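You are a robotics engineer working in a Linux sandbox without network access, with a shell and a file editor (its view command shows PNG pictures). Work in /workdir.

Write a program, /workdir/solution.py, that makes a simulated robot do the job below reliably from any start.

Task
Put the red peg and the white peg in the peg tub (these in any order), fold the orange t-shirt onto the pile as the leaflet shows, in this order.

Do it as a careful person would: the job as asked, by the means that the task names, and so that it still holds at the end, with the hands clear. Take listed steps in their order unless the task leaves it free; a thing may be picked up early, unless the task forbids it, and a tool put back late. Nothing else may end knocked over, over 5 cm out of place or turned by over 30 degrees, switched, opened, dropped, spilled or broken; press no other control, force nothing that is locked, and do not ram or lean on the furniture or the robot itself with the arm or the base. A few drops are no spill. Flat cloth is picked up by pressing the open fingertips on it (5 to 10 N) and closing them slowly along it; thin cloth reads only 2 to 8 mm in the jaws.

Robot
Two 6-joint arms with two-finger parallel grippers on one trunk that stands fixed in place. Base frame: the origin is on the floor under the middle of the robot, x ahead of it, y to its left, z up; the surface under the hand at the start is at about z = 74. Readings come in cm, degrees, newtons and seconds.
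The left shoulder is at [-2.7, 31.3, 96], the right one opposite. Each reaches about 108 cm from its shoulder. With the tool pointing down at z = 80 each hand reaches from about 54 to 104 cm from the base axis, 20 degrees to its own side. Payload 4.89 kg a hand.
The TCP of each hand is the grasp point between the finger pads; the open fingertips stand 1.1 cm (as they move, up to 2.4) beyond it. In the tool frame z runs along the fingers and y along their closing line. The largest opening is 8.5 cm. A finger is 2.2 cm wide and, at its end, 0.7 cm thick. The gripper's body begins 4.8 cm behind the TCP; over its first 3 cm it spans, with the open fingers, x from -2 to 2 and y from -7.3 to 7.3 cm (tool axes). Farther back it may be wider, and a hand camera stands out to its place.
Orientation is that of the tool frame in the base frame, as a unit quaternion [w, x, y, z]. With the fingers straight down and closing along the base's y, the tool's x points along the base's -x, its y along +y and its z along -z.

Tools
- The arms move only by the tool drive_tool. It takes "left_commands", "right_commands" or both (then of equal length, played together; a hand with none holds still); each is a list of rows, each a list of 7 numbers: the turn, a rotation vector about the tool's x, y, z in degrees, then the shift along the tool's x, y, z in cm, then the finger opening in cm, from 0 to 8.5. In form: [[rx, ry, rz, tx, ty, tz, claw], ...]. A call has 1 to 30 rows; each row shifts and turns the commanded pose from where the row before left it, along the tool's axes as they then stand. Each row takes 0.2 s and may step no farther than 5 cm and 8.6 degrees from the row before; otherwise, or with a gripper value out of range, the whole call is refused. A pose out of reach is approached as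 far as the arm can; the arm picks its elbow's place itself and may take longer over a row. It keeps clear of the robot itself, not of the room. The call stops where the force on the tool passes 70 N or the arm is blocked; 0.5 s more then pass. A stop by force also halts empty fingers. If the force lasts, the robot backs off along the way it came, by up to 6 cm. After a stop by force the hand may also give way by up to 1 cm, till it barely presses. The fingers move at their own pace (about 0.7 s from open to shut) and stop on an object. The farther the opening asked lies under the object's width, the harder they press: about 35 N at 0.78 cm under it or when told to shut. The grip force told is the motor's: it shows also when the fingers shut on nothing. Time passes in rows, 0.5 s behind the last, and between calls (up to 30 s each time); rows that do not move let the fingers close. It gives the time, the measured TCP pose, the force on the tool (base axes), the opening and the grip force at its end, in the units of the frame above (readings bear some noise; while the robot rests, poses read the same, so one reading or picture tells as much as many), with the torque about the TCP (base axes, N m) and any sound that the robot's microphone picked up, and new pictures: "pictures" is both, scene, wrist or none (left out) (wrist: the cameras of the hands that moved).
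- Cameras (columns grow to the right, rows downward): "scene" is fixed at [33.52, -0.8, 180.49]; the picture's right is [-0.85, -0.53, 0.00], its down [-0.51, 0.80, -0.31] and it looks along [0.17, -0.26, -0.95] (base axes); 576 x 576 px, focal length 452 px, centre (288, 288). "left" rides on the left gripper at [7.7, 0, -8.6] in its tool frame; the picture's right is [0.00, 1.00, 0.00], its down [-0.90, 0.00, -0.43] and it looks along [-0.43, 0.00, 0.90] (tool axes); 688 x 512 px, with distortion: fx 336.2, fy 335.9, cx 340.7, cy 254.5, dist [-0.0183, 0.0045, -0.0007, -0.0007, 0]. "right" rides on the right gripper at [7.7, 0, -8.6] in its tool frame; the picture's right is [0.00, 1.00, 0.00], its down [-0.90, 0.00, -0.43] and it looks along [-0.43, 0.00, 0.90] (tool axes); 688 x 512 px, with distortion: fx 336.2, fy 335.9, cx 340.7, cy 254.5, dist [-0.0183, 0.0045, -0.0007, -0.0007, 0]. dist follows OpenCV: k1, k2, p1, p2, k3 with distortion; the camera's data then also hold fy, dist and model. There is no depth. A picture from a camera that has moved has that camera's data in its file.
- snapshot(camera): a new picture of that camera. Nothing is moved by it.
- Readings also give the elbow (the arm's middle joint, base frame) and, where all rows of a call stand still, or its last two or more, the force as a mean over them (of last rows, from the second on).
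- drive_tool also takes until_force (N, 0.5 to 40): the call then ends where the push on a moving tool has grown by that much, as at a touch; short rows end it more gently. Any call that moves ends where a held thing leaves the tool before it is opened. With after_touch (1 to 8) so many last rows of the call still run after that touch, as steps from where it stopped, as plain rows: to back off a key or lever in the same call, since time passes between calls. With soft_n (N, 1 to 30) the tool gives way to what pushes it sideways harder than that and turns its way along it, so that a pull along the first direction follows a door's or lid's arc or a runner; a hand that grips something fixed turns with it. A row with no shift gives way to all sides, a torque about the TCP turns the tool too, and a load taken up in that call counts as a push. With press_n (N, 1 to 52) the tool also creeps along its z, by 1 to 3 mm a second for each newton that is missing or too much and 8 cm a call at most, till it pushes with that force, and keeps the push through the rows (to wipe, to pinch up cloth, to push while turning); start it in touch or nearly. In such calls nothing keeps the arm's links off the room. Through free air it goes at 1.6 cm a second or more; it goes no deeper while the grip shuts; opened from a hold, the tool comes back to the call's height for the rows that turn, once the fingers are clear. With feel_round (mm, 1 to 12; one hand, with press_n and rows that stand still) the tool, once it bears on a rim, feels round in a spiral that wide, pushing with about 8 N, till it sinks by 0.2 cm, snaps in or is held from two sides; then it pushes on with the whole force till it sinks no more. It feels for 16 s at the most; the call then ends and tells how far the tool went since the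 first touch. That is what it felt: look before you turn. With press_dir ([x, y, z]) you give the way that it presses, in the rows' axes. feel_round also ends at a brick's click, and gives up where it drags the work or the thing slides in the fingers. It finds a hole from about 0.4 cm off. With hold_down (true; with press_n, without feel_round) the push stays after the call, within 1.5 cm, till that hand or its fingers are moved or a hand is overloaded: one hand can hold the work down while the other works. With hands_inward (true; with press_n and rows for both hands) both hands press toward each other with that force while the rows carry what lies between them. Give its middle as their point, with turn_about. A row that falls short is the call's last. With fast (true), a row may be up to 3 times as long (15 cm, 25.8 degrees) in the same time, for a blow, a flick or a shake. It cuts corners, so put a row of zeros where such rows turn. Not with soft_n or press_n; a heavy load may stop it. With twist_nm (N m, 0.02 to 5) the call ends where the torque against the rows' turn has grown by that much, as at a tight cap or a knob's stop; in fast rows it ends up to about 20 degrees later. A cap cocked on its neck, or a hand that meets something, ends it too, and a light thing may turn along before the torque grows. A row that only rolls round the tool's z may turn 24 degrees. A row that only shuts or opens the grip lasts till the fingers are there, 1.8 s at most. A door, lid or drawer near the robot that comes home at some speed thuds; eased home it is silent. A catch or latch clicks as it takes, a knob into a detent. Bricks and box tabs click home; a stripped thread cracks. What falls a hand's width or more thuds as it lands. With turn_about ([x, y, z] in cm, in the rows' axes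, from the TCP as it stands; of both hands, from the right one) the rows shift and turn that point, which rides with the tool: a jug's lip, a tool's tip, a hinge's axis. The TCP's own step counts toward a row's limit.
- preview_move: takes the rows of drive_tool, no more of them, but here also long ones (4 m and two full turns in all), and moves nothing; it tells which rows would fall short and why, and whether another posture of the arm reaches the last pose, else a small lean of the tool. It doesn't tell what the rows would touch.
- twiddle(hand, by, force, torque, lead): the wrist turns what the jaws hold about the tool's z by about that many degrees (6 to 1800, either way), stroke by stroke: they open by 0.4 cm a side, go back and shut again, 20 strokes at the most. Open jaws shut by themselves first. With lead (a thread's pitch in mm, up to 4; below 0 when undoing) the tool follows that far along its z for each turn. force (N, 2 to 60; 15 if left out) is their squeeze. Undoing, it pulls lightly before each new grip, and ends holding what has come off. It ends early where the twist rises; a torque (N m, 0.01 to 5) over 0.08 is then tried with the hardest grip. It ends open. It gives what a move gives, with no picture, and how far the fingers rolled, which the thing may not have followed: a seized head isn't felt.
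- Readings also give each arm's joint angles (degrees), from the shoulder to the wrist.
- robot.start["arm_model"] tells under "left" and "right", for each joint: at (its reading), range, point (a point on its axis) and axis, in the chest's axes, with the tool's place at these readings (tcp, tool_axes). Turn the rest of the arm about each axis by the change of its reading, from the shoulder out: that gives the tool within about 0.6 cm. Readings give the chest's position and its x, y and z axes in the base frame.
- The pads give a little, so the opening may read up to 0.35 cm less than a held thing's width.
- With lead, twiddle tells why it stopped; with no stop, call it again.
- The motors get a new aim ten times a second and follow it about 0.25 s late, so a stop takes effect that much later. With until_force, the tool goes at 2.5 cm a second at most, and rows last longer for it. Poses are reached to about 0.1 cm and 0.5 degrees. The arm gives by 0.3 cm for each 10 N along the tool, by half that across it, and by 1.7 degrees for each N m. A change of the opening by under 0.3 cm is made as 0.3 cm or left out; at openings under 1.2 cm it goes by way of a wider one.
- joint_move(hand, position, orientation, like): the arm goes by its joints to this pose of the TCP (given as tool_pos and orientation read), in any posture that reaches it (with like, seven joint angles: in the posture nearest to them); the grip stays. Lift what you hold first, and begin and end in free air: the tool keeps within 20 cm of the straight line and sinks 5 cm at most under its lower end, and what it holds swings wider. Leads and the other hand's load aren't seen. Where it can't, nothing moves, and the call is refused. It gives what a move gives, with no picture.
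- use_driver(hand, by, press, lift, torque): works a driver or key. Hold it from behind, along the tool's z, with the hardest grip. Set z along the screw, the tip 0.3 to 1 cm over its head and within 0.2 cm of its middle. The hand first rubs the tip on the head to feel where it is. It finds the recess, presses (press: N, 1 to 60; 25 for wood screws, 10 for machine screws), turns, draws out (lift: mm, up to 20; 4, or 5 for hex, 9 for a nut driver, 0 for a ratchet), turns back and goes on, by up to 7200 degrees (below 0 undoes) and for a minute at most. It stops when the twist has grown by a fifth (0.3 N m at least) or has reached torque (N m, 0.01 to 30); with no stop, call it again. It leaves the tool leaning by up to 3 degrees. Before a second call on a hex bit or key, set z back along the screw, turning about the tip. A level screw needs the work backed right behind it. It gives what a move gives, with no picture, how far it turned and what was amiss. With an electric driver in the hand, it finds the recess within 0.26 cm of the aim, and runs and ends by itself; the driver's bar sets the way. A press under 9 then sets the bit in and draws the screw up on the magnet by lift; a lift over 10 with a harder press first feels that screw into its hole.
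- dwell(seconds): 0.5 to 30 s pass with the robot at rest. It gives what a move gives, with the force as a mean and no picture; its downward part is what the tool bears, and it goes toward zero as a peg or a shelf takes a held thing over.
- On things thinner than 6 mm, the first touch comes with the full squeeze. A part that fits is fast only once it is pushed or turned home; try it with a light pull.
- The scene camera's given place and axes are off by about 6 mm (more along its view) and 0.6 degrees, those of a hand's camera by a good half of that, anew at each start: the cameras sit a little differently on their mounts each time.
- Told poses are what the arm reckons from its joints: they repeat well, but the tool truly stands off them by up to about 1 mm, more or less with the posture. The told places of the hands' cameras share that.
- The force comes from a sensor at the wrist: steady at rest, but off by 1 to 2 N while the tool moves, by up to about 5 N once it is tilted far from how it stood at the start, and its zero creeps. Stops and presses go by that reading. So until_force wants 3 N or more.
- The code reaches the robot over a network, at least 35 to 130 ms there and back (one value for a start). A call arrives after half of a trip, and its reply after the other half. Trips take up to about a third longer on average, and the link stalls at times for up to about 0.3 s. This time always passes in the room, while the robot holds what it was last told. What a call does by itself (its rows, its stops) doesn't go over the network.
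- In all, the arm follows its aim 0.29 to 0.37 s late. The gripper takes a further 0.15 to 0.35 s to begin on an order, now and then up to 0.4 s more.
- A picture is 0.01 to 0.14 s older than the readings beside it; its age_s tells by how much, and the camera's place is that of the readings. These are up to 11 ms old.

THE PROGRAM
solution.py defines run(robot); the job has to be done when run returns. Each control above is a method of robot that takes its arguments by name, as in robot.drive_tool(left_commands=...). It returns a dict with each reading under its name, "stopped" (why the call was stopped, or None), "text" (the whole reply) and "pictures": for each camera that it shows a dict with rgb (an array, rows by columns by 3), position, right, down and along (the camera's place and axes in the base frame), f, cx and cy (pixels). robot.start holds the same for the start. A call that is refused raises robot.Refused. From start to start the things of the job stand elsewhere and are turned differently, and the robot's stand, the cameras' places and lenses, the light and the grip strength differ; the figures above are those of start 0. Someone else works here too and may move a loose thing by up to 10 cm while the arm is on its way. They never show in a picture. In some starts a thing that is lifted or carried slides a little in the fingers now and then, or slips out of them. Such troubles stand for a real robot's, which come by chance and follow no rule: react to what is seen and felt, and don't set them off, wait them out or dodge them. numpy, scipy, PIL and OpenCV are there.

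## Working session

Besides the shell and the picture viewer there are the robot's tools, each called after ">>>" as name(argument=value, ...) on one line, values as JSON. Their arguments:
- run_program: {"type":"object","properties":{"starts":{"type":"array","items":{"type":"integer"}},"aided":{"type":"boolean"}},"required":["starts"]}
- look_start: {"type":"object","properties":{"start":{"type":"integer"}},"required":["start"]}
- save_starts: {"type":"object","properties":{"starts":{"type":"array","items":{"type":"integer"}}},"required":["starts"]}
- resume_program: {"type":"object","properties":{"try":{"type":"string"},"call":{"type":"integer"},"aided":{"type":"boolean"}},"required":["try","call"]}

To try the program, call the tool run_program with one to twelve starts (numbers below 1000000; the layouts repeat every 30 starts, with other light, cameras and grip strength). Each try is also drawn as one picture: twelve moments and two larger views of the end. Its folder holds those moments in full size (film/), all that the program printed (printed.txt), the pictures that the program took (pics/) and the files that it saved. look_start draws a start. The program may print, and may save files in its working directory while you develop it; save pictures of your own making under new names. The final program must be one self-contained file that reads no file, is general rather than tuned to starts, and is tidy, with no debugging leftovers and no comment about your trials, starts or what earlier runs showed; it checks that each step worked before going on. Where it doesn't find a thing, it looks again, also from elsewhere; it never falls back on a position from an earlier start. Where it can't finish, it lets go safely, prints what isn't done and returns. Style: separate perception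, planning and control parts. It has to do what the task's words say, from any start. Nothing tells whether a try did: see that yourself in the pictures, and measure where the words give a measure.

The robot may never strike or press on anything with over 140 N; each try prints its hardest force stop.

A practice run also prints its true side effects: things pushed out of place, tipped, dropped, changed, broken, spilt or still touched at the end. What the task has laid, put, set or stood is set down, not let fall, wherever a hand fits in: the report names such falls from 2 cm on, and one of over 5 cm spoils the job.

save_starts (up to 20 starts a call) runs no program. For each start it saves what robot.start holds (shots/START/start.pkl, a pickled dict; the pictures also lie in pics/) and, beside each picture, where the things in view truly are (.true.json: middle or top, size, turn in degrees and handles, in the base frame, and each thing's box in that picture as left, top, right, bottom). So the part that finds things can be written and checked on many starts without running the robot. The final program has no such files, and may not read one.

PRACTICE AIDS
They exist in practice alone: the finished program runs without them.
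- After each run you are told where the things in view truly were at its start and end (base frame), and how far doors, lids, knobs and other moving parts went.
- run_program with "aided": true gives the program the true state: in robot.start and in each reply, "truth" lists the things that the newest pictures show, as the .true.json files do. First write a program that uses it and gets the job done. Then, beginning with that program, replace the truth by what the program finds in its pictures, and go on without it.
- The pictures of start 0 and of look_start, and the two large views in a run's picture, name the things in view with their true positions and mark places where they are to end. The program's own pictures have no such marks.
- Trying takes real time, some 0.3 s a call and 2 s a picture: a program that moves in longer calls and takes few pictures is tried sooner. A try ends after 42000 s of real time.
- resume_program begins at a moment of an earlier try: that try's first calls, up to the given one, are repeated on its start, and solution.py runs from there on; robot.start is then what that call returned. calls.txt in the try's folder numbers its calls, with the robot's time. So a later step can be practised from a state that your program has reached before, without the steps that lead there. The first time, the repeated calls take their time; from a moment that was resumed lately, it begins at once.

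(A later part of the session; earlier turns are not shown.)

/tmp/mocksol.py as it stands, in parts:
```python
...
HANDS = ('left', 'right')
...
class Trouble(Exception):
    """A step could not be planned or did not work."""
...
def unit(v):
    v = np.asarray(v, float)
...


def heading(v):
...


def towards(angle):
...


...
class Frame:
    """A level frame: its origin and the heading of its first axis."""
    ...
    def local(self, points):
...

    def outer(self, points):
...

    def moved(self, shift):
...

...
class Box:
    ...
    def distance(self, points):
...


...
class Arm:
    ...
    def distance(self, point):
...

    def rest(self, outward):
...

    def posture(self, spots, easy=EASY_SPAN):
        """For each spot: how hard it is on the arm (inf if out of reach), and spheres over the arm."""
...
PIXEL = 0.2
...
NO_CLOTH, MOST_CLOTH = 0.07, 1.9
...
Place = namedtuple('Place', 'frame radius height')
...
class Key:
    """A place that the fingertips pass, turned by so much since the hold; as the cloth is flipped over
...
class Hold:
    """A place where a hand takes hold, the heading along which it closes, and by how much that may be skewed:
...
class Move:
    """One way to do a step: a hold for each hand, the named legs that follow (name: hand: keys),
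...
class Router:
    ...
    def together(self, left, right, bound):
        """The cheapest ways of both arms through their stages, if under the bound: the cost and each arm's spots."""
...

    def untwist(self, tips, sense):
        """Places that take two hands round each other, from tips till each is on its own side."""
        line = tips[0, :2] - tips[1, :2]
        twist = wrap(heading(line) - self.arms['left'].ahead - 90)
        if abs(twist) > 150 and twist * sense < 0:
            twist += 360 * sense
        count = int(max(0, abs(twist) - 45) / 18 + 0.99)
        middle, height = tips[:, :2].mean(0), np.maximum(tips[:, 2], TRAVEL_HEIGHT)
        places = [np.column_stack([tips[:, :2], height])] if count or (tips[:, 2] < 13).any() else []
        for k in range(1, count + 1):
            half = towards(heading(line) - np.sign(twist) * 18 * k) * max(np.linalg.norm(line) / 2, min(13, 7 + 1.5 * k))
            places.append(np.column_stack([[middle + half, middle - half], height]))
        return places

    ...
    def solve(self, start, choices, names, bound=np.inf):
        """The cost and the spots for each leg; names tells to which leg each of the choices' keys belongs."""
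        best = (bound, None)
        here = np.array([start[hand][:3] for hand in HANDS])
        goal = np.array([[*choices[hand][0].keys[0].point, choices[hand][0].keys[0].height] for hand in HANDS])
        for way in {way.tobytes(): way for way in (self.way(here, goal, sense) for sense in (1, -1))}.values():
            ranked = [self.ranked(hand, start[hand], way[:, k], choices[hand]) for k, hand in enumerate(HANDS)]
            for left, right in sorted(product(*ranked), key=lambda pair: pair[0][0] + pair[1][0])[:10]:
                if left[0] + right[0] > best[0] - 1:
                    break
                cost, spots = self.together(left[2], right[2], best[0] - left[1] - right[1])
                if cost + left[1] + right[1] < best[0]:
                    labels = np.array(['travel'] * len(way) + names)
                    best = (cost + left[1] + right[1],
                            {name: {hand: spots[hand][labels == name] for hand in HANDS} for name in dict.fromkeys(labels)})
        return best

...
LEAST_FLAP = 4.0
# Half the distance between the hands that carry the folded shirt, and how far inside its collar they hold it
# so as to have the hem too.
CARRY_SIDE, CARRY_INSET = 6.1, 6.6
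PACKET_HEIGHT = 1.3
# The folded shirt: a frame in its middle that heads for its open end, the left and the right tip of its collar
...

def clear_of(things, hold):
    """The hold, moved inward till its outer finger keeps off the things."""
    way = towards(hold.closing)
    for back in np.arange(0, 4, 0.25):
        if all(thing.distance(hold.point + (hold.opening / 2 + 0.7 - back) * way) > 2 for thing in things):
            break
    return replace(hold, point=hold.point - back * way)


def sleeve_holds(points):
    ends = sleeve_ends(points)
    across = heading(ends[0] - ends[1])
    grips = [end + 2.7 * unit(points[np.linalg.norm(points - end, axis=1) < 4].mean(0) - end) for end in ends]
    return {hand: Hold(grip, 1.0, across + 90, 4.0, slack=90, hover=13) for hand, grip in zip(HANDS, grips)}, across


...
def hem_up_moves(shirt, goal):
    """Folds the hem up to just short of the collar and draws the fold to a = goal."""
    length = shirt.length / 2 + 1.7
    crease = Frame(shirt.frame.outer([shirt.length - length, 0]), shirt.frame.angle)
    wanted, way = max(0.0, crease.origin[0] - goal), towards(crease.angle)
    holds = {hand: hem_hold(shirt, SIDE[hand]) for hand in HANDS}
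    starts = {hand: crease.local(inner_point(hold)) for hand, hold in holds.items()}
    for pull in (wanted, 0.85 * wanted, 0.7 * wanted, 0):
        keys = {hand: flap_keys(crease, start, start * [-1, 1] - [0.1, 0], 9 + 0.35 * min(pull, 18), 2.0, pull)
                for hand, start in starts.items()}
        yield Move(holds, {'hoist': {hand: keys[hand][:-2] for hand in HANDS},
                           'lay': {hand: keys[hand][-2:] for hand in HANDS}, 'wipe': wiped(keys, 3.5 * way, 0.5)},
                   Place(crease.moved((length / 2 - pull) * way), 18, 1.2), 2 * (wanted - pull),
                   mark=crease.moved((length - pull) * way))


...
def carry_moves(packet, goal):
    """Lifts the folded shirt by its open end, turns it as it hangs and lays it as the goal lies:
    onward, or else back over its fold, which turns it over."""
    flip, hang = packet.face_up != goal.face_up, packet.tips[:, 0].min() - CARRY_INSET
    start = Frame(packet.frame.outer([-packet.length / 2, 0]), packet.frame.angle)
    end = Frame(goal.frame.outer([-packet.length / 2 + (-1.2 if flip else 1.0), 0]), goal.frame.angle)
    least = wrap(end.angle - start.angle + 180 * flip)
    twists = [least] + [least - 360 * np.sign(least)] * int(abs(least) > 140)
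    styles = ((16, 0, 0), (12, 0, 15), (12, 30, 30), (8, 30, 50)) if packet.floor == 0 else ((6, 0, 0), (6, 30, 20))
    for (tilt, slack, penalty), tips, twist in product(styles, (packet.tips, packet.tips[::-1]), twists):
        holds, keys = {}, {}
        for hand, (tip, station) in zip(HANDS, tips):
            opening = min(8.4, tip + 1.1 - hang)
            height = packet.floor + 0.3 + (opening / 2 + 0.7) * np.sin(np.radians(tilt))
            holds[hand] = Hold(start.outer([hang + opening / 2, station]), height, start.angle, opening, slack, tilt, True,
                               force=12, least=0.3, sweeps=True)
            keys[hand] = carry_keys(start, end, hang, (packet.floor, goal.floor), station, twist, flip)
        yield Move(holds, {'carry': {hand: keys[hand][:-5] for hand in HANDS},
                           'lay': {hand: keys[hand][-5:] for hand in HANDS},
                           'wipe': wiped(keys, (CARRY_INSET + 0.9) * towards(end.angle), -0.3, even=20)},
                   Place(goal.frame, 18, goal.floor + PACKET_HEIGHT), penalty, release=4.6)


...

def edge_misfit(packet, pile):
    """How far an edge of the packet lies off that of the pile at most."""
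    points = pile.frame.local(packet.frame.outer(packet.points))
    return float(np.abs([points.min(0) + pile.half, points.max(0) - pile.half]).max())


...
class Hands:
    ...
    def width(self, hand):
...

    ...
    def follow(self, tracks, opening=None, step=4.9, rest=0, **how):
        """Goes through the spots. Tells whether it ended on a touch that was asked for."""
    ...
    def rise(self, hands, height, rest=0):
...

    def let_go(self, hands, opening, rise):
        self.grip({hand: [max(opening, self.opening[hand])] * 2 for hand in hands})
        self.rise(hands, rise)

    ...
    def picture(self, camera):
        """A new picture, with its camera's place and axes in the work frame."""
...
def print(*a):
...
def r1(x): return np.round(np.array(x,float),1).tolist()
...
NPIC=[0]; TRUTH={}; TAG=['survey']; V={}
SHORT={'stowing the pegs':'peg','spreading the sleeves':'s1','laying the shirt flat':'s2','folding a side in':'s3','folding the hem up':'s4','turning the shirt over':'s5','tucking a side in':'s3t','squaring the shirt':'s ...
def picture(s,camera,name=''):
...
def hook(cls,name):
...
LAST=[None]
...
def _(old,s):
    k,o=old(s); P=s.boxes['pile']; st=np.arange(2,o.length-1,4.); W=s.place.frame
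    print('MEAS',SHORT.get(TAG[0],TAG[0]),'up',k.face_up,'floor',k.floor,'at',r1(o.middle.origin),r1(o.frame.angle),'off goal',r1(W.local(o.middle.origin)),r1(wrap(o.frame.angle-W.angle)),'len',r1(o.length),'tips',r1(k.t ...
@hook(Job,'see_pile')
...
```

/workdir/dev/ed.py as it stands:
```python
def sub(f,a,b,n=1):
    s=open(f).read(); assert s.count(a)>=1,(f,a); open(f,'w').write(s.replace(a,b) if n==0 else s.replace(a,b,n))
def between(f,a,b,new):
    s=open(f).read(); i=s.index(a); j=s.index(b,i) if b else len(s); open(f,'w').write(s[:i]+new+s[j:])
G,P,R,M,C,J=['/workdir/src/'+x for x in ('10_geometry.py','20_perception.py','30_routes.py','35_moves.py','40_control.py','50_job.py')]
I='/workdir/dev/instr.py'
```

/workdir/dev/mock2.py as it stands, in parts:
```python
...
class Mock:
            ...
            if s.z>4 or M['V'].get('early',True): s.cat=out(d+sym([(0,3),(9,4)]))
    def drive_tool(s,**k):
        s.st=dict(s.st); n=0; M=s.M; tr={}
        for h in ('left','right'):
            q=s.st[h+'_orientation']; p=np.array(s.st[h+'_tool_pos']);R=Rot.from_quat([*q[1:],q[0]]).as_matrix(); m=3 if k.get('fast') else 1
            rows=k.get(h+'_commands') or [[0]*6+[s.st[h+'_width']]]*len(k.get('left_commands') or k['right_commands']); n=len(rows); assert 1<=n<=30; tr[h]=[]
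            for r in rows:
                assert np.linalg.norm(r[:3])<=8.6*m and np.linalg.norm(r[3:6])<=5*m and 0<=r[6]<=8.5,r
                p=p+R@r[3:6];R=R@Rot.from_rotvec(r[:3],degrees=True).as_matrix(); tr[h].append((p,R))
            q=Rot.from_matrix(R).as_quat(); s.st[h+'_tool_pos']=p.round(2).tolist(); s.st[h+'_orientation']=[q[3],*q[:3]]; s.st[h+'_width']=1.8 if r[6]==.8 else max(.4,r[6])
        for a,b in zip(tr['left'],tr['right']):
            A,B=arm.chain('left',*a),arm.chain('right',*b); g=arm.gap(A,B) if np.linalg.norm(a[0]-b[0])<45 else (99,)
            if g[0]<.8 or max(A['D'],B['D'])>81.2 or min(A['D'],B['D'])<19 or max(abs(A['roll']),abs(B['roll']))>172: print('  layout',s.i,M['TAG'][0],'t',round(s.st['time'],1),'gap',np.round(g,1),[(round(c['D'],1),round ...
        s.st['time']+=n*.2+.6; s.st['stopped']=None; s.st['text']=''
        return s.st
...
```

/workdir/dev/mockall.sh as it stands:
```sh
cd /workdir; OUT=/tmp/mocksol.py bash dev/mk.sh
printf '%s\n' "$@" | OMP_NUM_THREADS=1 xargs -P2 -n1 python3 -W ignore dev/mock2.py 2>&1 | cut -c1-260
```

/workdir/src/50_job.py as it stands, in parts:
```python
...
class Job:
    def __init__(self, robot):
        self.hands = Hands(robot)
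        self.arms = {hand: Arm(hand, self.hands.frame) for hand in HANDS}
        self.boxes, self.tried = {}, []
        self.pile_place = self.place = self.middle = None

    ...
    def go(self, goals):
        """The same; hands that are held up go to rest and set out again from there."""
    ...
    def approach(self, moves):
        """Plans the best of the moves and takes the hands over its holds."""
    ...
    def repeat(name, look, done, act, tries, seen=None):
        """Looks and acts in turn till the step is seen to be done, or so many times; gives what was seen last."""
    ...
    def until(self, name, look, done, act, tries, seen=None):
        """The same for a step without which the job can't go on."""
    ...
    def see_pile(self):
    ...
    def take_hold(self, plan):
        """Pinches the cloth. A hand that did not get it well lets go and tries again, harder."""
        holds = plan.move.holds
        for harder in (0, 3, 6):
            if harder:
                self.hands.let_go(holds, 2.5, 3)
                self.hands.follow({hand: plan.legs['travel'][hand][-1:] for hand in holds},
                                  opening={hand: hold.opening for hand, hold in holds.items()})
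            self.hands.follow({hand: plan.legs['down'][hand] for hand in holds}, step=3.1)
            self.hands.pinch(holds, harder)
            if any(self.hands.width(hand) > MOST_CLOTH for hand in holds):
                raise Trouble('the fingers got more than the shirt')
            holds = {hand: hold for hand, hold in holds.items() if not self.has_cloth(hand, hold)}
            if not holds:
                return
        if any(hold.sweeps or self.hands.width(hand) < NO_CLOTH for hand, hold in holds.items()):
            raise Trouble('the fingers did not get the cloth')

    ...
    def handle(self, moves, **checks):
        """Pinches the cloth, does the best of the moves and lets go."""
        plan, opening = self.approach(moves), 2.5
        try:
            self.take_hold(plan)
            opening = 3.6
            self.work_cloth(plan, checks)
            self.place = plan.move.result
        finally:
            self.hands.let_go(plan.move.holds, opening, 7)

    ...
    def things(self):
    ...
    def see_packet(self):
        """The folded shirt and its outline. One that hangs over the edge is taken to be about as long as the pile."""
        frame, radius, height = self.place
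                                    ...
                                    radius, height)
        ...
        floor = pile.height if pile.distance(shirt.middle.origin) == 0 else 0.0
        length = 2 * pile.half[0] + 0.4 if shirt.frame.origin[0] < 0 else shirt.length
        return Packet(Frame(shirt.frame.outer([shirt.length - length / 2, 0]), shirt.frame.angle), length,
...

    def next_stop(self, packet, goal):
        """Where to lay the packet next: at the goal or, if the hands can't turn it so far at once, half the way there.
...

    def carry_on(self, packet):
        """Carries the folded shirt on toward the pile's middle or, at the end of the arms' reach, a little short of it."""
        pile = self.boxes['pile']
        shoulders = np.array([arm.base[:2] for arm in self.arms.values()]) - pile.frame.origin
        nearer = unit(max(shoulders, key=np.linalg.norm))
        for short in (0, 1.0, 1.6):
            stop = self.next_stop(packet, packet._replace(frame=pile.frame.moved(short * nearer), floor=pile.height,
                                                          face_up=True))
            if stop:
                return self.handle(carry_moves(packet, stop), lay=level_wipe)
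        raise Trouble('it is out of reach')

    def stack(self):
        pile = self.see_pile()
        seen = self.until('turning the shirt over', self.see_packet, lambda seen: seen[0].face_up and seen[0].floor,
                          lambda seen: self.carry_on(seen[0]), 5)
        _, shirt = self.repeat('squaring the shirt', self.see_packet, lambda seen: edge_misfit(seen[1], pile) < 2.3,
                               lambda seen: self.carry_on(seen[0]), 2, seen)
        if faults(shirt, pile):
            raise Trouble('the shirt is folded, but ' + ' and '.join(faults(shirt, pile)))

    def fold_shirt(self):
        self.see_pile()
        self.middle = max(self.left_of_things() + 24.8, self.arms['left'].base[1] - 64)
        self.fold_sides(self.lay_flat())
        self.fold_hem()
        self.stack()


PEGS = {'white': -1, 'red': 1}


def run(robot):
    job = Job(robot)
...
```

```bash
cd /workdir; cat > /tmp/e21.py <<'EOF'
from ed import *
# tub clearance
between(M,'def clear_of(','def sleeve_holds','''def clear_of(things, hold):
    """The hold, moved inward till its outer finger and that finger's links keep off the things."""
    way = towards(hold.closing)
    bulk = hold.point + np.outer(hold.opening / 2 + np.array([0.7, 2.5]), way)
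    for back in np.arange(0, 5.1, 0.25):
        if all(thing.distance(bulk - back * way).min() > 1.8 for thing in things):
            break
    return replace(hold, point=hold.point - back * way)


''')
# length
sub(M,'length = shirt.length / 2 + 1.7','length = shirt.length / 2 + 2.1')
sub(M,'''# Half the distance between the hands that carry the folded shirt, and how far inside its collar they hold it
# so as to have the hem too.
CARRY_SIDE, CARRY_INSET = 6.1, 6.6
''','''# Half the distance between the hands that carry the folded shirt.
CARRY_SIDE = 6.1
''')
sub(M,'''    onward, or else back over its fold, which turns it over."""
    flip, hang = packet.face_up != goal.face_up, packet.tips[:, 0].min() - CARRY_INSET
''','''    onward, or else back over its fold, which turns it over. The hands hold it far enough inside the collar
    to have the hem too, which lies the farther inside the longer the shirt is folded."""
    inset = np.interp(packet.length, [22.0, 23.9], [5.2, 7.3])
    flip, hang = packet.face_up != goal.face_up, packet.tips[:, 0].min() - inset
''')
sub(M,'(CARRY_INSET + 0.9)','(inset + 0.9)')
between(M,'def edge_misfit(',None,'''def edge_offsets(shirt, pile):
    """Where the edges of the folded shirt lie from those of the pile, along the pile's axes:
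    its fold and its right side, then its collar and its left side."""
    points = pile.frame.local(shirt.frame.outer(shirt.points))
    return np.array([points.min(0) + pile.half, points.max(0) - pile.half])


def sits_well(shirt, pile):
    """Whether the shirt lies on the pile so that stroking does the rest."""
    (fold, right), (collar, left) = edge_offsets(shirt, pile)
    return max(abs(right), abs(left), collar) < 2.3 and -3.2 < fold < 2.1


def stroke_length(shirt, pile):
    """How far to stroke the collar on: to the pile's far edge, or a little beyond it if the shirt lies short."""
    (fold, _), (collar, _) = edge_offsets(shirt, pile)
    wanted = max(-0.3 - collar, 2 * (2 * pile.half[0] - 0.7 - shirt.length))
    return min(wanted, 1.3 - collar, 2.0 - fold, 2.5)


def stroke_moves(packet, way):
    """Sets the open fingers on both sides of the collar and draws it on by some way, till it stands square."""
    start = Frame(packet.frame.outer([-packet.length / 2, 0]), packet.frame.angle)
    point, skew = packet.tips.mean(0) - [2.3, 0], np.clip(heading(packet.tips[0] - packet.tips[1]) - 90, -8, 8)
    hold = Hold(start.outer(point), packet.floor + 0.2, start.angle + 90 + skew, 8.5, slack=0)
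    end = Key(start.outer(point + [way, 0]), hold.height, -skew, mode='level', steady=100)
    for hand in HANDS:
        yield Move({hand: hold}, {'stroke': {hand: [end]}}, Place(packet.frame, 18, packet.floor + PACKET_HEIGHT))


def faults(shirt, pile):
    """In what the shirt on the pile isn't neat."""
    size = np.ptp(shirt.points, axis=0)
    checks = {'its size is not that of the pile': np.abs(size - 2 * pile.half).max() > 2.5,
              'its edges are off those of the pile': np.abs(edge_offsets(shirt, pile)).max() > 2.5,
              'it is not square': len(shirt.points) * PIXEL ** 2 < 0.8 * np.prod(size)}
    return [fault for fault, found in checks.items() if found]
''')
# control
sub(C,'''    def let_go(self''','''    def stroke(self, tracks):
        """Lets the fingertips sink till they bear lightly, and draws them slowly along."""
        self.follow({hand: [spot] * 7 + list(tracks[hand]) for hand, spot in self.spots(tracks).items()},
                    step=0.35, rest=2, press_n=4)

    def let_go(self''')
sub(J,"length = 2 * pile.half[0] + 0.4 if","length = 2 * pile.half[0] + 0.9 if")
between(J,'    def carry_on(','    def fold_shirt','''    def carry_on(self, packet):
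        """Carries the folded shirt on toward the pile, there to lie with room for stroking it out;
        at the end of the arms' reach, a little short of that."""
        pile = self.boxes['pile']
        frame = pile.frame.moved(-1.2 * towards(pile.frame.angle))
        nearer = unit(max((arm.base[:2] - frame.origin for arm in self.arms.values()), key=np.linalg.norm))
        for short in (0, 0.8, 1.4):
            stop = self.next_stop(packet, packet._replace(frame=frame.moved(short * nearer), floor=pile.height,
                                                          face_up=True))
            if stop:
                return self.handle(carry_moves(packet, stop), lay=level_wipe)
        raise Trouble('it is out of reach')

    def smooth(self, packet, way):
        plan = self.approach(stroke_moves(packet, way))
        try:
            self.hands.follow(plan.legs['down'], step=3.1)
            self.hands.stroke(plan.legs['stroke'])
        finally:
            self.hands.rise(plan.move.holds, 7)

    def stack(self):
        pile = self.see_pile()
        seen = self.until('turning the shirt over', self.see_packet, lambda seen: seen[0].face_up and seen[0].floor,
                          lambda seen: self.carry_on(seen[0]), 5)
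        seen = self.repeat('squaring the shirt', self.see_packet, lambda seen: sits_well(seen[1], pile),
                           lambda seen: self.carry_on(seen[0]), 2, seen)
        _, shirt = self.repeat('smoothing the shirt', self.see_packet, lambda seen: stroke_length(seen[1], pile) < 0.6,
                               lambda seen: self.smooth(seen[0], stroke_length(seen[1], pile)), 3, seen)
        if faults(shirt, pile):
            raise Trouble('the shirt is folded, but ' + ' and '.join(faults(shirt, pile)))

''')
# holds that failed
sub(J,"self.boxes, self.tried = {}, []","self.boxes, self.tried, self.missed = {}, [], []")
sub(J,'''        if any(hold.sweeps or self.hands.width(hand) < NO_CLOTH for hand, hold in holds.items()):
            raise''','''        missed = [hold.point for hand, hold in holds.items() if hold.sweeps or self.hands.width(hand) < NO_CLOTH]
        if missed:
            self.missed += missed
            raise''')
sub(J,'''        """Pinches the cloth, does the best of the moves and lets go."""
        plan, opening = self.approach(moves), 2.5
        try:
            self.take_hold(plan)
            opening = 3.6
''','''        """Pinches the cloth, does the best of the moves and lets go."""
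        plan, opening = self.approach(shunning(moves, self.missed)), 2.5
        try:
            self.take_hold(plan)
            opening, self.missed = 3.6, []
''')
sub(M,'''def sleeve_holds(''','''def shunning(moves, points):
    """The moves, liked less for each of the points that lies at one of their holds."""
    for move in moves:
        near = sum(np.linalg.norm(hold.point - point) < 1.5 for hold, point in product(move.holds.values(), points))
        yield replace(move, penalty=move.penalty + 40 * near)


def sleeve_holds(''')
# arms between stages
sub(R,'''    def untwist(self''','''    def brushes(self, tracks):
        """For each stretch of the two arms' tracks, whether they all but meet on it."""
        between = {hand: np.linspace(track[:-1], track[1:], 5)[1:-1].reshape(-1, 6) for hand, track in tracks.items()}
        (_, left, radii), (_, right, _) = (self.arms[hand].posture(between[hand]) for hand in HANDS)
        gaps = np.linalg.norm(left[:, :, None] - right[:, None], axis=-1) - radii[:, None] - radii
        return gaps.min((1, 2)).reshape(3, -1).min(0) < self.gap - 1.5

    def apart(self, left, right, bound):
        """The same ways, with the leans kept steadier where the arms would else meet between two stages."""
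        for _ in range(5):
            cost, spots = self.together(left, right, bound)
            near = [] if spots is None else self.brushes({hand: np.vstack([stages[0].spots, spots[hand]])
                                                          for hand, stages in zip(HANDS, (left, right))})
            if not any(near):
                return cost, spots
            left, right = ([stage._replace(steady=stage.steady * (6 if tight else 1))
                            for stage, tight in zip(stages, [False, *near])] for stages in (left, right))
        return cost + 30, spots

    def untwist(self''')
sub(R,'"""The same ways, with the leans kept steadier where the arms would else meet between two stages."""','"""The cheapest ways, with the leans kept steadier where the arms would else meet between two stages."""')
sub(R,"cost, spots = self.together(left[2], right[2]","cost, spots = self.apart(left[2], right[2]")
sub(I,"'squaring the shirt':'s6'","'squaring the shirt':'s6','smoothing the shirt':'s7'")
sub(I,"['misfit',r1(edge_misfit(o,P)),faults(o,P)]","['size',r1(np.ptp(o.points,axis=0)),'edges',r1(edge_offsets(o,P)),'stroke',r1(stroke_length(o,P)),faults(o,P)]")
open(I,'a').write('''
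@hook(Router,'brushes')
def _(old,s,t):
    r=old(s,t)
    if r.any(): print('      BRUSH',SHORT.get(TAG[0],TAG[0]),np.flatnonzero(r).tolist(),'of',len(r))
    return r
@hook(Hands,'stroke')
def _(old,s,t):
    if not MOCK:
        for h in t: s.picture(h,'x0')
    old(s,t)
    if MOCK: MOCK[0].stroked(LAST[0],s)
    else:
        for h in t: s.picture(h,'x1')
''')
sub('/workdir/dev/mock2.py','    def drive_tool(s,**k):','''    def stroked(s,p,H):
        (h,k),=p.move.holds.items(); d=H.frame.outer(p.legs['stroke'][h][-1,:2])-H.frame.outer(k.point); s.shirt=s.shirt+d; s.cat=s.cat+d
    def drive_tool(s,**k):''')
EOF
dev/py /tmp/e21.py && dev/py dev/gaps.py 2>&1 | cut -c1-250; cat dev/lib.py | head -20
```

```text
333 plan [np.float64(45.1), np.float64(44.1), np.float64(43.7), np.float64(32.4), np.float64(21.2), np.float64(11.9), np.float64(5.0), np.float64(5.0), np.float64(5.0), np.float64(5.4), np.float64(5.3), np.float64(5.2), np.float64(5.3), np.float64(5.
  2.5 [] 1.5 [(np.float64(1.9), 2, 3), (np.float64(2.5), 4, 1), (np.float64(1.1), 4, 1), (np.float64(6.0), 4, 1), (np.float64(6.4), 4, 3)]
  2.5 ['right'] 1.4 [(np.float64(1.9), 2, 3), (np.float64(2.5), 4, 1), (np.float64(1.1), 4, 1), (np.float64(6.0), 4, 1), (np.float64(6.4), 4, 3)]
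        [ 28. -14.  13.  98.   0.  38.] [ 27.  -2.  13.  98.  -4. -10.]
        [ 28. -14.  20.  98.   6.  48.] [27. -2. 20. 96.  7. -9.]
        [ 26. -17.  20.  97.  18.  47.] [29.  0. 20. 95.  0.  0.]
        [ 23. -17.  20.  96.  12.  19.] [32.  1. 20. 93. -6.  9.]
        [ 19. -16.  20.  96.   6.   9.] [36. -0. 20. 91.  0.  0.]
        [ 16. -14.  20.  95.   0.   0.] [39. -3. 20. 90.  0.  0.]
        [ 15. -10.  20.  95.   0.   0.] [40. -6. 20. 88.  0.  0.]
        [15. -6. 20. 94.  0.  0.] [ 40. -11.  20.  86.   0.   0.]
        [ 5.  0. 23. 93.  0.  0.] [ 37. -10.  23.  85.   0.   0.]
        [-6.  6. 25. 91.  0.  0.] [34. -9. 25. 83.  0.  0.]
        [-16.  13.  28.  90.   0.   0.] [30. -8. 28. 81.  0.  0.]
        [-26.  19.  30.  89.   0.   0.] [27. -7. 30. 80.  0.  0.]
        [-36.  25.  33.  88.   0.   0.] [24. -7. 33. 78.  0.  0.]
        [-46.  32.  35.  86.   0.   0.] [21. -6. 36. 76.  0.  0.]
        [-57.  38.  38.  85.   0.   0.] [ 17.  -5.  38.  74.  -3. -10.]
  4 [] 1.6 [(np.float64(1.1), 4, 1), (np.float64(3.3), 4, 1), (np.float64(5.0), 4, 3), (np.float64(6.1), 4, 3), (np.float64(6.7), 4, 3)]
  4 ['right'] 1.6 [(np.float64(1.1), 4, 1), (np.float64(3.3), 4, 1), (np.float64(5.0), 4, 3), (np.float64(6.1), 4, 3), (np.float64(6.7), 4, 3)]
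348 plan [np.float64(46.1), np.float64(44.9), np.float64(44.4), np.float64(33.7), np.float64(22.1), np.float64(12.4), np.float64(6.9), np.float64(3.7), np.float64(3.9), np.float64(5.0), np.float64(5.7), np.float64(5.6), np.float64(5.5), np.float64(5.
  2.5 [] 0.5 [(np.float64(3.0), 4, 1), (np.float64(3.5), 4, 3), (np.float64(3.2), 4, 3), (np.float64(3.7), 4, 3), (np.float64(5.0), 3, 3)]
  2.5 ['right'] 0.4 [(np.float64(3.0), 4, 1), (np.float64(3.5), 4, 3), (np.float64(3.2), 4, 3), (np.float64(3.7), 4, 3), (np.float64(5.0), 3, 3)]
  4 [] 0.4 [(np.float64(3.3), 4, 1), (np.float64(6.2), 4, 3), (np.float64(6.5), 4, 3), (np.float64(7.5), 4, 3), (np.float64(8.9), 4, 3)]
  4 ['right'] 0.4 [(np.float64(3.3), 4, 1), (np.float64(6.3), 4, 3), (np.float64(6.5), 4, 3), (np.float64(7.5), 4, 3), (np.float64(8.9), 4, 3)]
355 plan [np.float64(44.1), np.float64(43.4), np.float64(39.1), np.float64(27.2), np.float64(17.3), np.float64(7.7), np.float64(7.0), np.float64(3.7), np.float64(4.0), np.float64(5.0), np.float64(5.9), np.float64(7.3), np.float64(7.2), np.float64(6.4
  2.5 [] 0.5 [(np.float64(3.9), 4, 1), (np.float64(4.9), 4, 7), (np.float64(5.8), 4, 1), (np.float64(6.4), 4, 3), (np.float64(7.0), 4, 3)]
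  2.5 ['right'] 0.4 [(np.float64(3.9), 4, 1), (np.float64(5.1), 4, 7), (np.float64(5.8), 4, 1), (np.float64(6.4), 4, 3), (np.float64(7.0), 4, 3)]
  4 [] 0.4 [(np.float64(3.9), 4, 1), (np.float64(4.9), 4, 7), (np.float64(5.4), 4, 3), (np.float64(6.2), 4, 3), (np.float64(7.0), 4, 3)]
  4 ['right'] 0.4 [(np.float64(3.9), 4, 1), (np.float64(5.0), 4, 7), (np.float64(5.4), 4, 3), (np.float64(6.2), 4, 3), (np.float64(7.0), 4, 3)]
import sys,pickle,glob,os,numpy as np,cv2
sys.path.insert(0,'/workdir/dev')
src=''.join(open(f).read() for f in sorted(glob.glob('/workdir/src/[1-3]*.py')))
V={}
exec(compile(src,'src','exec'))
def load(f): return pickle.load(open(f,'rb'))
def pk(run,start,pat): return sorted(glob.glob(f'/workdir/runs/{run:03d}_start{start}/p???_{pat}.pkl'))
def top(f,centre=None,half=30,h=.4,px=8,truth=True):
    "ortho picture, a up, b left"
    p=load(f); T=p.get('truth',{}).get('orange t-shirt')
    if centre is None: centre=(23,25)
    global PIXEL; old=PIXEL; PIXEL=1/px
    v=TopView(dict(p,on_hand=False),centre,half,h); PIXEL=old
    im=np.uint8(np.clip(v.rgb*v.seen[...,None],0,1)*255).copy()
    P=lambda q:(int((centre[1]+half-q[1])*px),int((centre[0]+half-q[0])*px))
    for k in range(-100,150,10):
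        x,y=P((k,k)); cv2.line(im,(x,0),(x,5),(255,255,255)); cv2.line(im,(0,y),(5,y),(255,255,255))
        cv2.putText(im,str(k),(6,y+4),0,.3,(255,255,255)); cv2.putText(im,str(k),(x-6,14),0,.3,(255,255,255))
    if T and truth:
        for c,col in zip(T['own_corners']+[T['neck']],[(255,0,255),(0,0,255),(0,160,0),(0,255,255),(255,255,255)]): cv2.circle(im,P(c),2,col,-1)
```

```bash
cd /workdir; sed -i 's/< self.gap - 1.5$/< self.gap - 1.0/' src/30_routes.py; time bash dev/mockall.sh 3 25 20 0; for i in 3 25 20 0; do echo $i $(grep -c BRUSH /tmp/mock/$i/log.txt); grep -E "MEAS s[567]" /tmp/mock/$i/log.txt | cut -c1-260; done
```

```text
25 t 274 cpu 214 peg:0.1 peg:0.2 s1:79.1/60 s1:23.6/4 s2:132.5/5 s2:NONE s3:12.3 s3:116.7/96 s3:1.9 s4:7.0 s5:77.4(24.2s) s5:134.8/30(36.8s) s5:NONE s5:275.6/30(20.6s) s5:268.4/30(37.5s) s5:NONE(8.8s) s5:42.5 s5:NONE(10.9s) s5:137.8/30 s5:93.4 s5:143.4/30(8.6s
     NECK [2.2, 26.3] -0.1 turn -0.2 
     NECK [2.1, 12.6] -0.3 turn -0.4 
     STRIP nan 
     STRIP nan
3 t 253 cpu 238 peg:0.1 peg:0.2 s1:30.4 s2:103.3/5 s2:NONE s3:9.2 s3:88.3/69 s3:1.9 s4:6.4 s5:64.2(23.7s) s5:NONE(9.6s) s5:225.9/30(42.7s) s5:121.0/30(46.2s) s5:217.2(55.5s) s5:108.2/30(12.1s) s5:64.2(23.9s) s7:0.1 
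     NECK [2.0, 28.3] -0.1 turn -0.2 
     NECK [2.0, 14.7] -0.2 turn -0.2 
     STRIP nan 
     STRIP nan
0 t 255 cpu 121 peg:0.5 peg:2.1 s1:2.6 s2:6.5 s2:3.6 s3:3.8 s3:3.6 s4:9.7 s5:NONE(65.8s) s5:28.9 s5:27.2 s5:38.5 s5:11.3 s5:25.2 s5:28.5 s5:38.3 s5:11.4 s5:31.8 s5:18.4 s5:11.4 s5:38.5 s5:38.5 s7:0.1 
     NECK [4.4, 28.5] -0.3 turn -0.3 
     NECK [4.4, 28.5] -0.6 turn -0.1 
     STRIP nan 
     STRIP nan
20 t 260 cpu 313 peg:0.3 peg:0.2 s1:3.5 s2:15.4 s2:5.2 s3:4.9 s3:5.5 s4:20.0 s5:NONE(43.7s) s5:109.4(10.5s) s5:27.2 s5:113.5(16.3s) s5:12.5 s5:108.6(14.0s) s5:17.3 s5:114.6(12.3s) s5:25.7 s5:100.9(10.8s) s5:27.5 s5:NONE(17.4s) s5:NONE(14.7s) s5:NONE(16.1s) s5:
     NECK [4.4, 33.4] -0.4 turn -0.4 
     NECK [4.3, 33.6] -1.0 turn -0.1 
     STRIP nan 
     STRIP nan
3 250
MEAS s5 up False floor 0.0 at [6.2, 15.5] -2.1 off goal [0.0, -0.0] -0.0 len 22.8 tips [[23.9, 6.2], [24.0, -6.0]] 
MEAS s5 up True floor 4.2 at [15.0, -9.9] 7.8 off goal [-0.0, -0.0] -0.0 len 22.8 tips [[22.5, 6.1], [22.7, -6.1]] size [22.8, 19.7] edges [[-1.0, -0.2], [-1.4, 0.2]] stroke 1.1 [] 
MEAS s7 up True floor 4.2 at [16.2, -9.8] 7.8 off goal [1.1, -0.0] 0.0 len 22.8 tips [[22.6, 5.9], [22.5, -6.3]] size [22.8, 19.7] edges [[0.2, -0.2], [-0.3, 0.2]] stroke 0.0 [] 
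25 171
MEAS s5 up False floor 0.0 at [6.2, 13.4] -2.3 off goal [0.0, -0.0] 0.0 len 22.9 tips [[24.0, 6.0], [23.7, -6.2]] 
MEAS s5 up True floor 4.2 at [15.2, -10.1] 1.4 off goal [-0.0, -0.0] -0.0 len 22.6 tips [[22.5, 5.9], [22.3, -6.3]] size [22.7, 19.7] edges [[-1.0, -0.2], [-1.5, 0.2]] stroke 1.2 [] 
MEAS s7 up True floor 4.2 at [16.4, -10.0] 1.3 off goal [1.3, -0.0] -0.1 len 22.7 tips [[22.5, 6.0], [22.5, -6.2]] size [22.8, 19.6] edges [[0.2, -0.2], [-0.2, 0.2]] stroke -0.1 [] 
20 0
MEAS s5 up False floor 0.0 at [15.2, 33.3] -0.9 off goal [0.0, -0.0] 0.0 len 22.7 tips [[22.5, 6.1], [22.5, -6.1]] 
MEAS s5 up True floor 0.0 at [30.0, 40.0] 89.0 off goal [0.0, -0.0] -0.5 len 22.5 tips [[22.2, 6.2], [22.4, -6.0]] 
MEAS s5 up True floor 4.2 at [12.9, -9.8] 7.1 off goal [-0.0, 0.0] -0.0 len 22.7 tips [[22.5, 6.1], [22.5, -6.1]] size [22.8, 19.7] edges [[-1.0, -0.2], [-1.5, 0.2]] stroke 1.2 [] 
MEAS s7 up True floor 4.2 at [14.1, -9.6] 7.1 off goal [1.2, 0.0] -0.0 len 22.7 tips [[22.5, 6.1], [22.4, -6.1]] size [22.8, 19.6] edges [[0.2, -0.2], [-0.3, 0.2]] stroke 0.0 [] 
0 0
MEAS s5 up False floor 0.0 at [15.1, 28.3] -1.0 off goal [0.0, -0.0] -0.5 len 22.7 tips [[22.5, 6.1], [22.5, -6.1]] 
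MEAS s5 up True floor 0.0 at [30.0, 40.0] -105.6 off goal [0.1, -0.0] -0.1 len 22.8 tips [[22.6, 6.0], [22.6, -6.2]] 
MEAS s5 up True floor 4.2 at [13.3, -9.5] 4.2 off goal [-0.1, 0.0] -0.1 len 22.6 tips [[22.4, 6.1], [22.4, -6.1]] size [22.7, 19.6] edges [[-1.0, -0.2], [-1.6, 0.2]] stroke 1.3 [] 
MEAS s7 up True floor 4.2 at [14.6, -9.4] 4.2 off goal [1.3, 0.0] -0.1 len 22.8 tips [[22.5, 6.1], [22.6, -6.1]] size [22.9, 19.6] edges [[0.3, -0.2], [-0.2, 0.2]] stroke -0.1 [] 
real	8m48.131s
user	14m36.575s
sys	0m2.794s
```

```bash
cd /workdir; grep -E "BRUSH|plan " /tmp/mock/3/log.txt | cut -c1-110 | uniq -c | awk 'NR<30 || /plan/' | head -60; grep -E "BRUSH|plan " /tmp/mock/3/log.txt | tail -n 22 | cut -c1-110; grep -h "plan s5" runs/019_*/log.txt | grep -o "[0-9.]*s$" | sort -n | tail -n 5
```

```text
      1    plan peg 2.5 cost 0.1 pen 0.0 {'r': [19.8, -10.3, 358.0]} to [42.7, -2.9, 0.0] 0.1s
      1    plan peg 2.5 cost 0.2 pen 0.0 {'r': [13.0, -8.1, 378.0]} to [40.0, -4.2, 0.0] 0.1s
      1    plan s1 2.5 cost 30.4 pen 0 {'l': [14.9, 38.9, 212.4], 'r': [25.8, 22.9, 212.4]} to [18.0, 28.4, 0.0] 2.0s
      1    plan s2 2.5 cost 103.3 pen 5 {'l': [8.9, 41.4, 180.0], 'r': [8.9, 15.2, 180.0]} to [22.2, 28.4, 0.0] 3.4s
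      1    plan s2 2.5 NONE 1.4s
      1       BRUSH s3 [12, 14] of 21
      1       BRUSH s3 [12, 15] of 21
      7       BRUSH s3 [12] of 21
      4       BRUSH s3 [12, 14] of 21
      4       BRUSH s3 [12] of 21
      1    plan s3 2.5 cost 9.2 pen 0 {'r': [34.2, 7.2, 269.9], 'l': [4.4, 13.4, 269.9]} to [23.2, 14.7, -0.1] 5.9s
      1    plan s3 2.5 cost 88.3 pen 69 {'l': [31.3, 35.9, 89.8]} to [23.2, 14.6, -0.2] 1.7s
      1    plan s3 2.5 cost 1.9 pen 0 {'l': [5.9, 29.0, 89.8]} to [23.2, 14.5, -0.2] 0.2s
      1    plan s4 2.5 cost 6.4 pen 0.0 {'l': [3.1, 22.6, 177.9], 'r': [3.1, 7.2, 177.9]} to [6.2, 15.5, -2.1] 1.1s
      1       BRUSH s5 [21] of 29
      1       BRUSH s5 [19] of 29
      1       BRUSH s5 [20] of 29
      1       BRUSH s5 [22] of 29
      1       BRUSH s5 [18] of 29
      1    plan s5 2.5 cost 64.2 pen 0 {'l': [14.5, 21.5, -2.1], 'r': [14.0, 9.3, -2.1]} to [15.0, -9.9, 7.8] 23.7s
      1    plan s5 2.5 NONE 9.6s
      1       BRUSH s5 [21] of 29
      1       BRUSH s5 [22] of 29
      1       BRUSH s5 [20] of 29
      1       BRUSH s5 [26] of 29
      1       BRUSH s5 [25] of 29
      1       BRUSH s5 [21] of 29
      1       BRUSH s5 [22] of 29
      1       BRUSH s5 [20] of 29
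      1    plan s5 2.5 cost 225.9 pen 30 {'l': [20.8, 30.5, 120.0], 'r': [10.3, 24.4, 120.0]} to [15.0, -9.9, 7.8] 42.
      1    plan s5 2.5 cost 121.0 pen 30 {'l': [19.5, 27.5, 150.0], 'r': [13.4, 17.0, 150.0]} to [15.0, -9.9, 7.8] 46.
      1    plan s5 2.5 cost 217.2 pen 0 {'l': [20.1, 30.4, 135.0], 'r': [11.5, 21.8, 135.0]} to [15.0, -9.9, 7.8] 55.5
      1    plan s5 2.5 cost 108.2 pen 30 {'l': [28.5, 22.2, -45.0], 'r': [19.9, 13.6, -45.0]} to [15.0, -9.9, 7.8] 12.
      1    plan s5 2.5 cost 64.2 pen 0 {'l': [14.5, 21.5, -2.1], 'r': [14.0, 9.3, -2.1]} to [15.0, -9.9, 7.8] 23.9s
      1    plan s7 2.5 cost 0.1 pen 0.0 {'l': [23.8, -8.7, 98.4]} to [15.0, -9.9, 7.8] 0.3s
      BRUSH s5 [21] of 29
      BRUSH s5 [20] of 29
      BRUSH s5 [22] of 29
      BRUSH s5 [21] of 29
      BRUSH s5 [20] of 29
      BRUSH s5 [26] of 29
      BRUSH s5 [24] of 29
      BRUSH s5 [22] of 29
   plan s5 2.5 cost 217.2 pen 0 {'l': [20.1, 30.4, 135.0], 'r': [11.5, 21.8, 135.0]} to [15.0, -9.9, 7.8] 55.5
   plan s5 2.5 cost 108.2 pen 30 {'l': [28.5, 22.2, -45.0], 'r': [19.9, 13.6, -45.0]} to [15.0, -9.9, 7.8] 12.
      BRUSH s5 [21] of 29
      BRUSH s5 [19] of 29
      BRUSH s5 [20] of 29
      BRUSH s5 [22] of 29
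      BRUSH s5 [18] of 29
   plan s5 2.5 cost 64.2 pen 0 {'l': [14.5, 21.5, -2.1], 'r': [14.0, 9.3, -2.1]} to [15.0, -9.9, 7.8] 23.9s
      BRUSH s5 [0] of 14
      BRUSH s5 [0] of 14
      BRUSH s5 [1] of 14
      BRUSH s5 [0] of 14
      BRUSH s5 [0] of 14
   plan s7 2.5 cost 0.1 pen 0.0 {'l': [23.8, -8.7, 98.4]} to [15.0, -9.9, 7.8] 0.3s
86.8s
87.8s
91.1s
99.7s
170.1s
```

```bash
cd /workdir; sed -i 's/< self.gap - 1.0$/< self.gap - 2$/; s/self.gap - 2\$$/self.gap - 2/' src/30_routes.py; grep -n "self.gap - 2" src/30_routes.py; cat > /tmp/f.py <<'EOF'
from lib import *
import re
rows=[]
for f in sorted(glob.glob('/workdir/runs/019_*/log.txt')):
    L=open(f).read().splitlines(); late=False; out=[]
    for l in L:
        if 'MEAS s5 up True floor 4.2' in l: late=True
        if 'plan s5' in l: late=True
        if late and l.startswith('  t=') and 'press' not in l:
            for h,sp,w,F in re.findall(r'([lr]):(\[[^\]]*\]) w=([\d.-]+) F=(\[[^\]]*\])',l):
                sp=eval(sp);F=eval(F)
                if sp[2]>10 and float(w)>2: out.append((np.hypot(*sp[4:]),F[2],np.hypot(*F[:2])))
    out=np.array(out)
    if len(out): print(f[-20:-8],len(out),'Fz',np.percentile(out[:,1],[0,10,50,90,100]).round(1),'low lean',np.percentile(out[out[:,0]<20,1],[0,50,100]).round(1),'Fxy max',out[:,2].max().round(1))
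EOF
dev/py /tmp/f.py; head -c 900 runs/020_start330/calls.txt; dev/py dev/gaps.py 2>&1 | sed 's/np.float64//g' | cut -c1-200 | head -8
```

```text
156:        return gaps.min((1, 2)).reshape(3, -1).min(0) < self.gap - 2
019_start300 8 Fz [-0.3 -0.2  0.   0.5  0.7] low lean [-0.3  0.   0.7] Fxy max 1.4
019_start301 8 Fz [-0.8 -0.5  0.2  0.5  0.6] low lean [-0.8  0.3  0.6] Fxy max 0.9
019_start304 8 Fz [-1.2 -1.1 -0.5  0.1  0.5] low lean [-1.2 -0.5  0.5] Fxy max 1.0
019_start307 10 Fz [-1.8 -0.8 -0.5  0.1  0.1] low lean [-0.7 -0.4  0.1] Fxy max 1.6
019_start313 8 Fz [-0.3 -0.2  0.2  0.3  0.4] low lean [-0.3  0.2  0.4] Fxy max 2.1
019_start318 8 Fz [-0.6 -0.5 -0.1  0.8  1.1] low lean [-0.6 -0.3  1.1] Fxy max 1.4
019_start319 10 Fz [-0.7 -0.5  0.   0.3  0.5] low lean [-0.7  0.   0.5] Fxy max 1.1
019_start320 12 Fz [-0.5 -0.4  0.   0.5  0.6] low lean [-0.5  0.   0.6] Fxy max 0.9
019_start321 10 Fz [-0.9 -0.9 -0.5  0.   0.2] low lean [-0.9 -0.5  0.2] Fxy max 0.6
019_start323 6 Fz [-0.9 -0.6 -0.2  0.2  0.2] low lean [-0.9 -0.2  0.2] Fxy max 1.3
019_start327 8 Fz [-1.5 -0.4  0.4  0.6  0.7] low lean [-1.5  0.4  0.7] Fxy max 1.2
019_start329 6 Fz [-1.2 -0.6  0.2  0.8  1.2] low lean [0.  0.4 1.2] Fxy max 1.3
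1 0.3 s preview_move
2 4.6 s drive_tool
3 4.6 s snapshot
4 5.0 s preview_move
5 8.1 s drive_tool
6 8.2 s snapshot
7 8.3 s preview_move
8 10.2 s drive_tool
9 10.3 s snapshot
10 10.4 s preview_move
11 12.3 s drive_tool
12 12.3 s snapshot
13 12.5 s preview_move
14 14.6 s drive_tool
15 14.6 s snapshot
16 14.8 s preview_move
17 16.9 s drive_tool
18 16.9 s snapshot
19 18.9 s preview_move
20 21.8 s drive_tool
21 25.3 s drive_tool
22 25.4 s snapshot
23 27.6 s drive_tool
24 29.8 s drive_tool
25 29.8 s snapshot
26 33.3 s drive_tool
27 34.8 s drive_tool
28 35.8 s drive_tool
29 36.0 s preview_move
30 39.3 s drive_tool
31 39.3 s snapshot
32 39.5 s preview_move
33 41.6 s drive_tool
34 41.6 s snapshot
35 42.8 s preview_move
36 45.3 s drive_tool
37 48.8 s drive_tool
38 48.9 s snapshot
39 51.0 s drive_tool
40 53.9 s drive_tool
41 53.9 s snapshot
42 57.5 s drive_tool
43 59.0 s drive_tool
44 60.1 s drive_t333 plan [(45.1), (44.1), (43.7), (32.4), (21.2), (11.9), (5.0), (5.0), (5.0), (5.4), (5.3), (5.2), (5.3), (5.1), (5.3), (5.6), (5.7), (6.4), (6.6), (5.7), (5.7), (6.1), (6.6), (6.2), (5.6), (5.3), (1
  2.5 [] 1.7 [((1.9), 2, 3), ((2.5), 4, 1), ((1.1), 4, 1), ((6.0), 4, 1), ((6.4), 4, 3)]
  2.5 ['right'] 1.4 [((1.9), 2, 3), ((2.5), 4, 1), ((1.1), 4, 1), ((6.0), 4, 1), ((6.4), 4, 3)]
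        [ 28. -14.  13.  98.   0.  38.] [ 27.  -2.  13.  98.  -4. -10.]
        [ 28. -14.  20.  98.   6.  48.] [27. -2. 20. 96.  7. -9.]
        [ 26. -17.  20.  97.  18.  47.] [29.  0. 20. 95.  0.  0.]
        [ 23. -17.  20.  96.  12.  19.] [32.  1. 20. 93. -6.  9.]
        [ 19. -16.  20.  96.   6.   9.] [36. -0. 20. 91.  0.  0.]
```

```bash
cd /workdir; cat > /tmp/e22.py <<'EOF'
from ed import *
sub(J,'''            self.hands.stroke(plan.legs['stroke'])
''','''            self.hands.stroke(plan.legs['stroke'])
            self.place = plan.move.result
''')
EOF
dev/py /tmp/e22.py; cat src/[1-5]*.py > solution.py; python3 -m py_compile solution.py && awk 'length>125' solution.py | wc -l; grep -n "edge_misfit\|CARRY_INSET" solution.py; python3 -m pyflakes solution.py 2>&1 | head; cp -r src old/src_021; cp solution.py old/solution_021.py
```

```text
0
python3.13: No module named pyflakes
```

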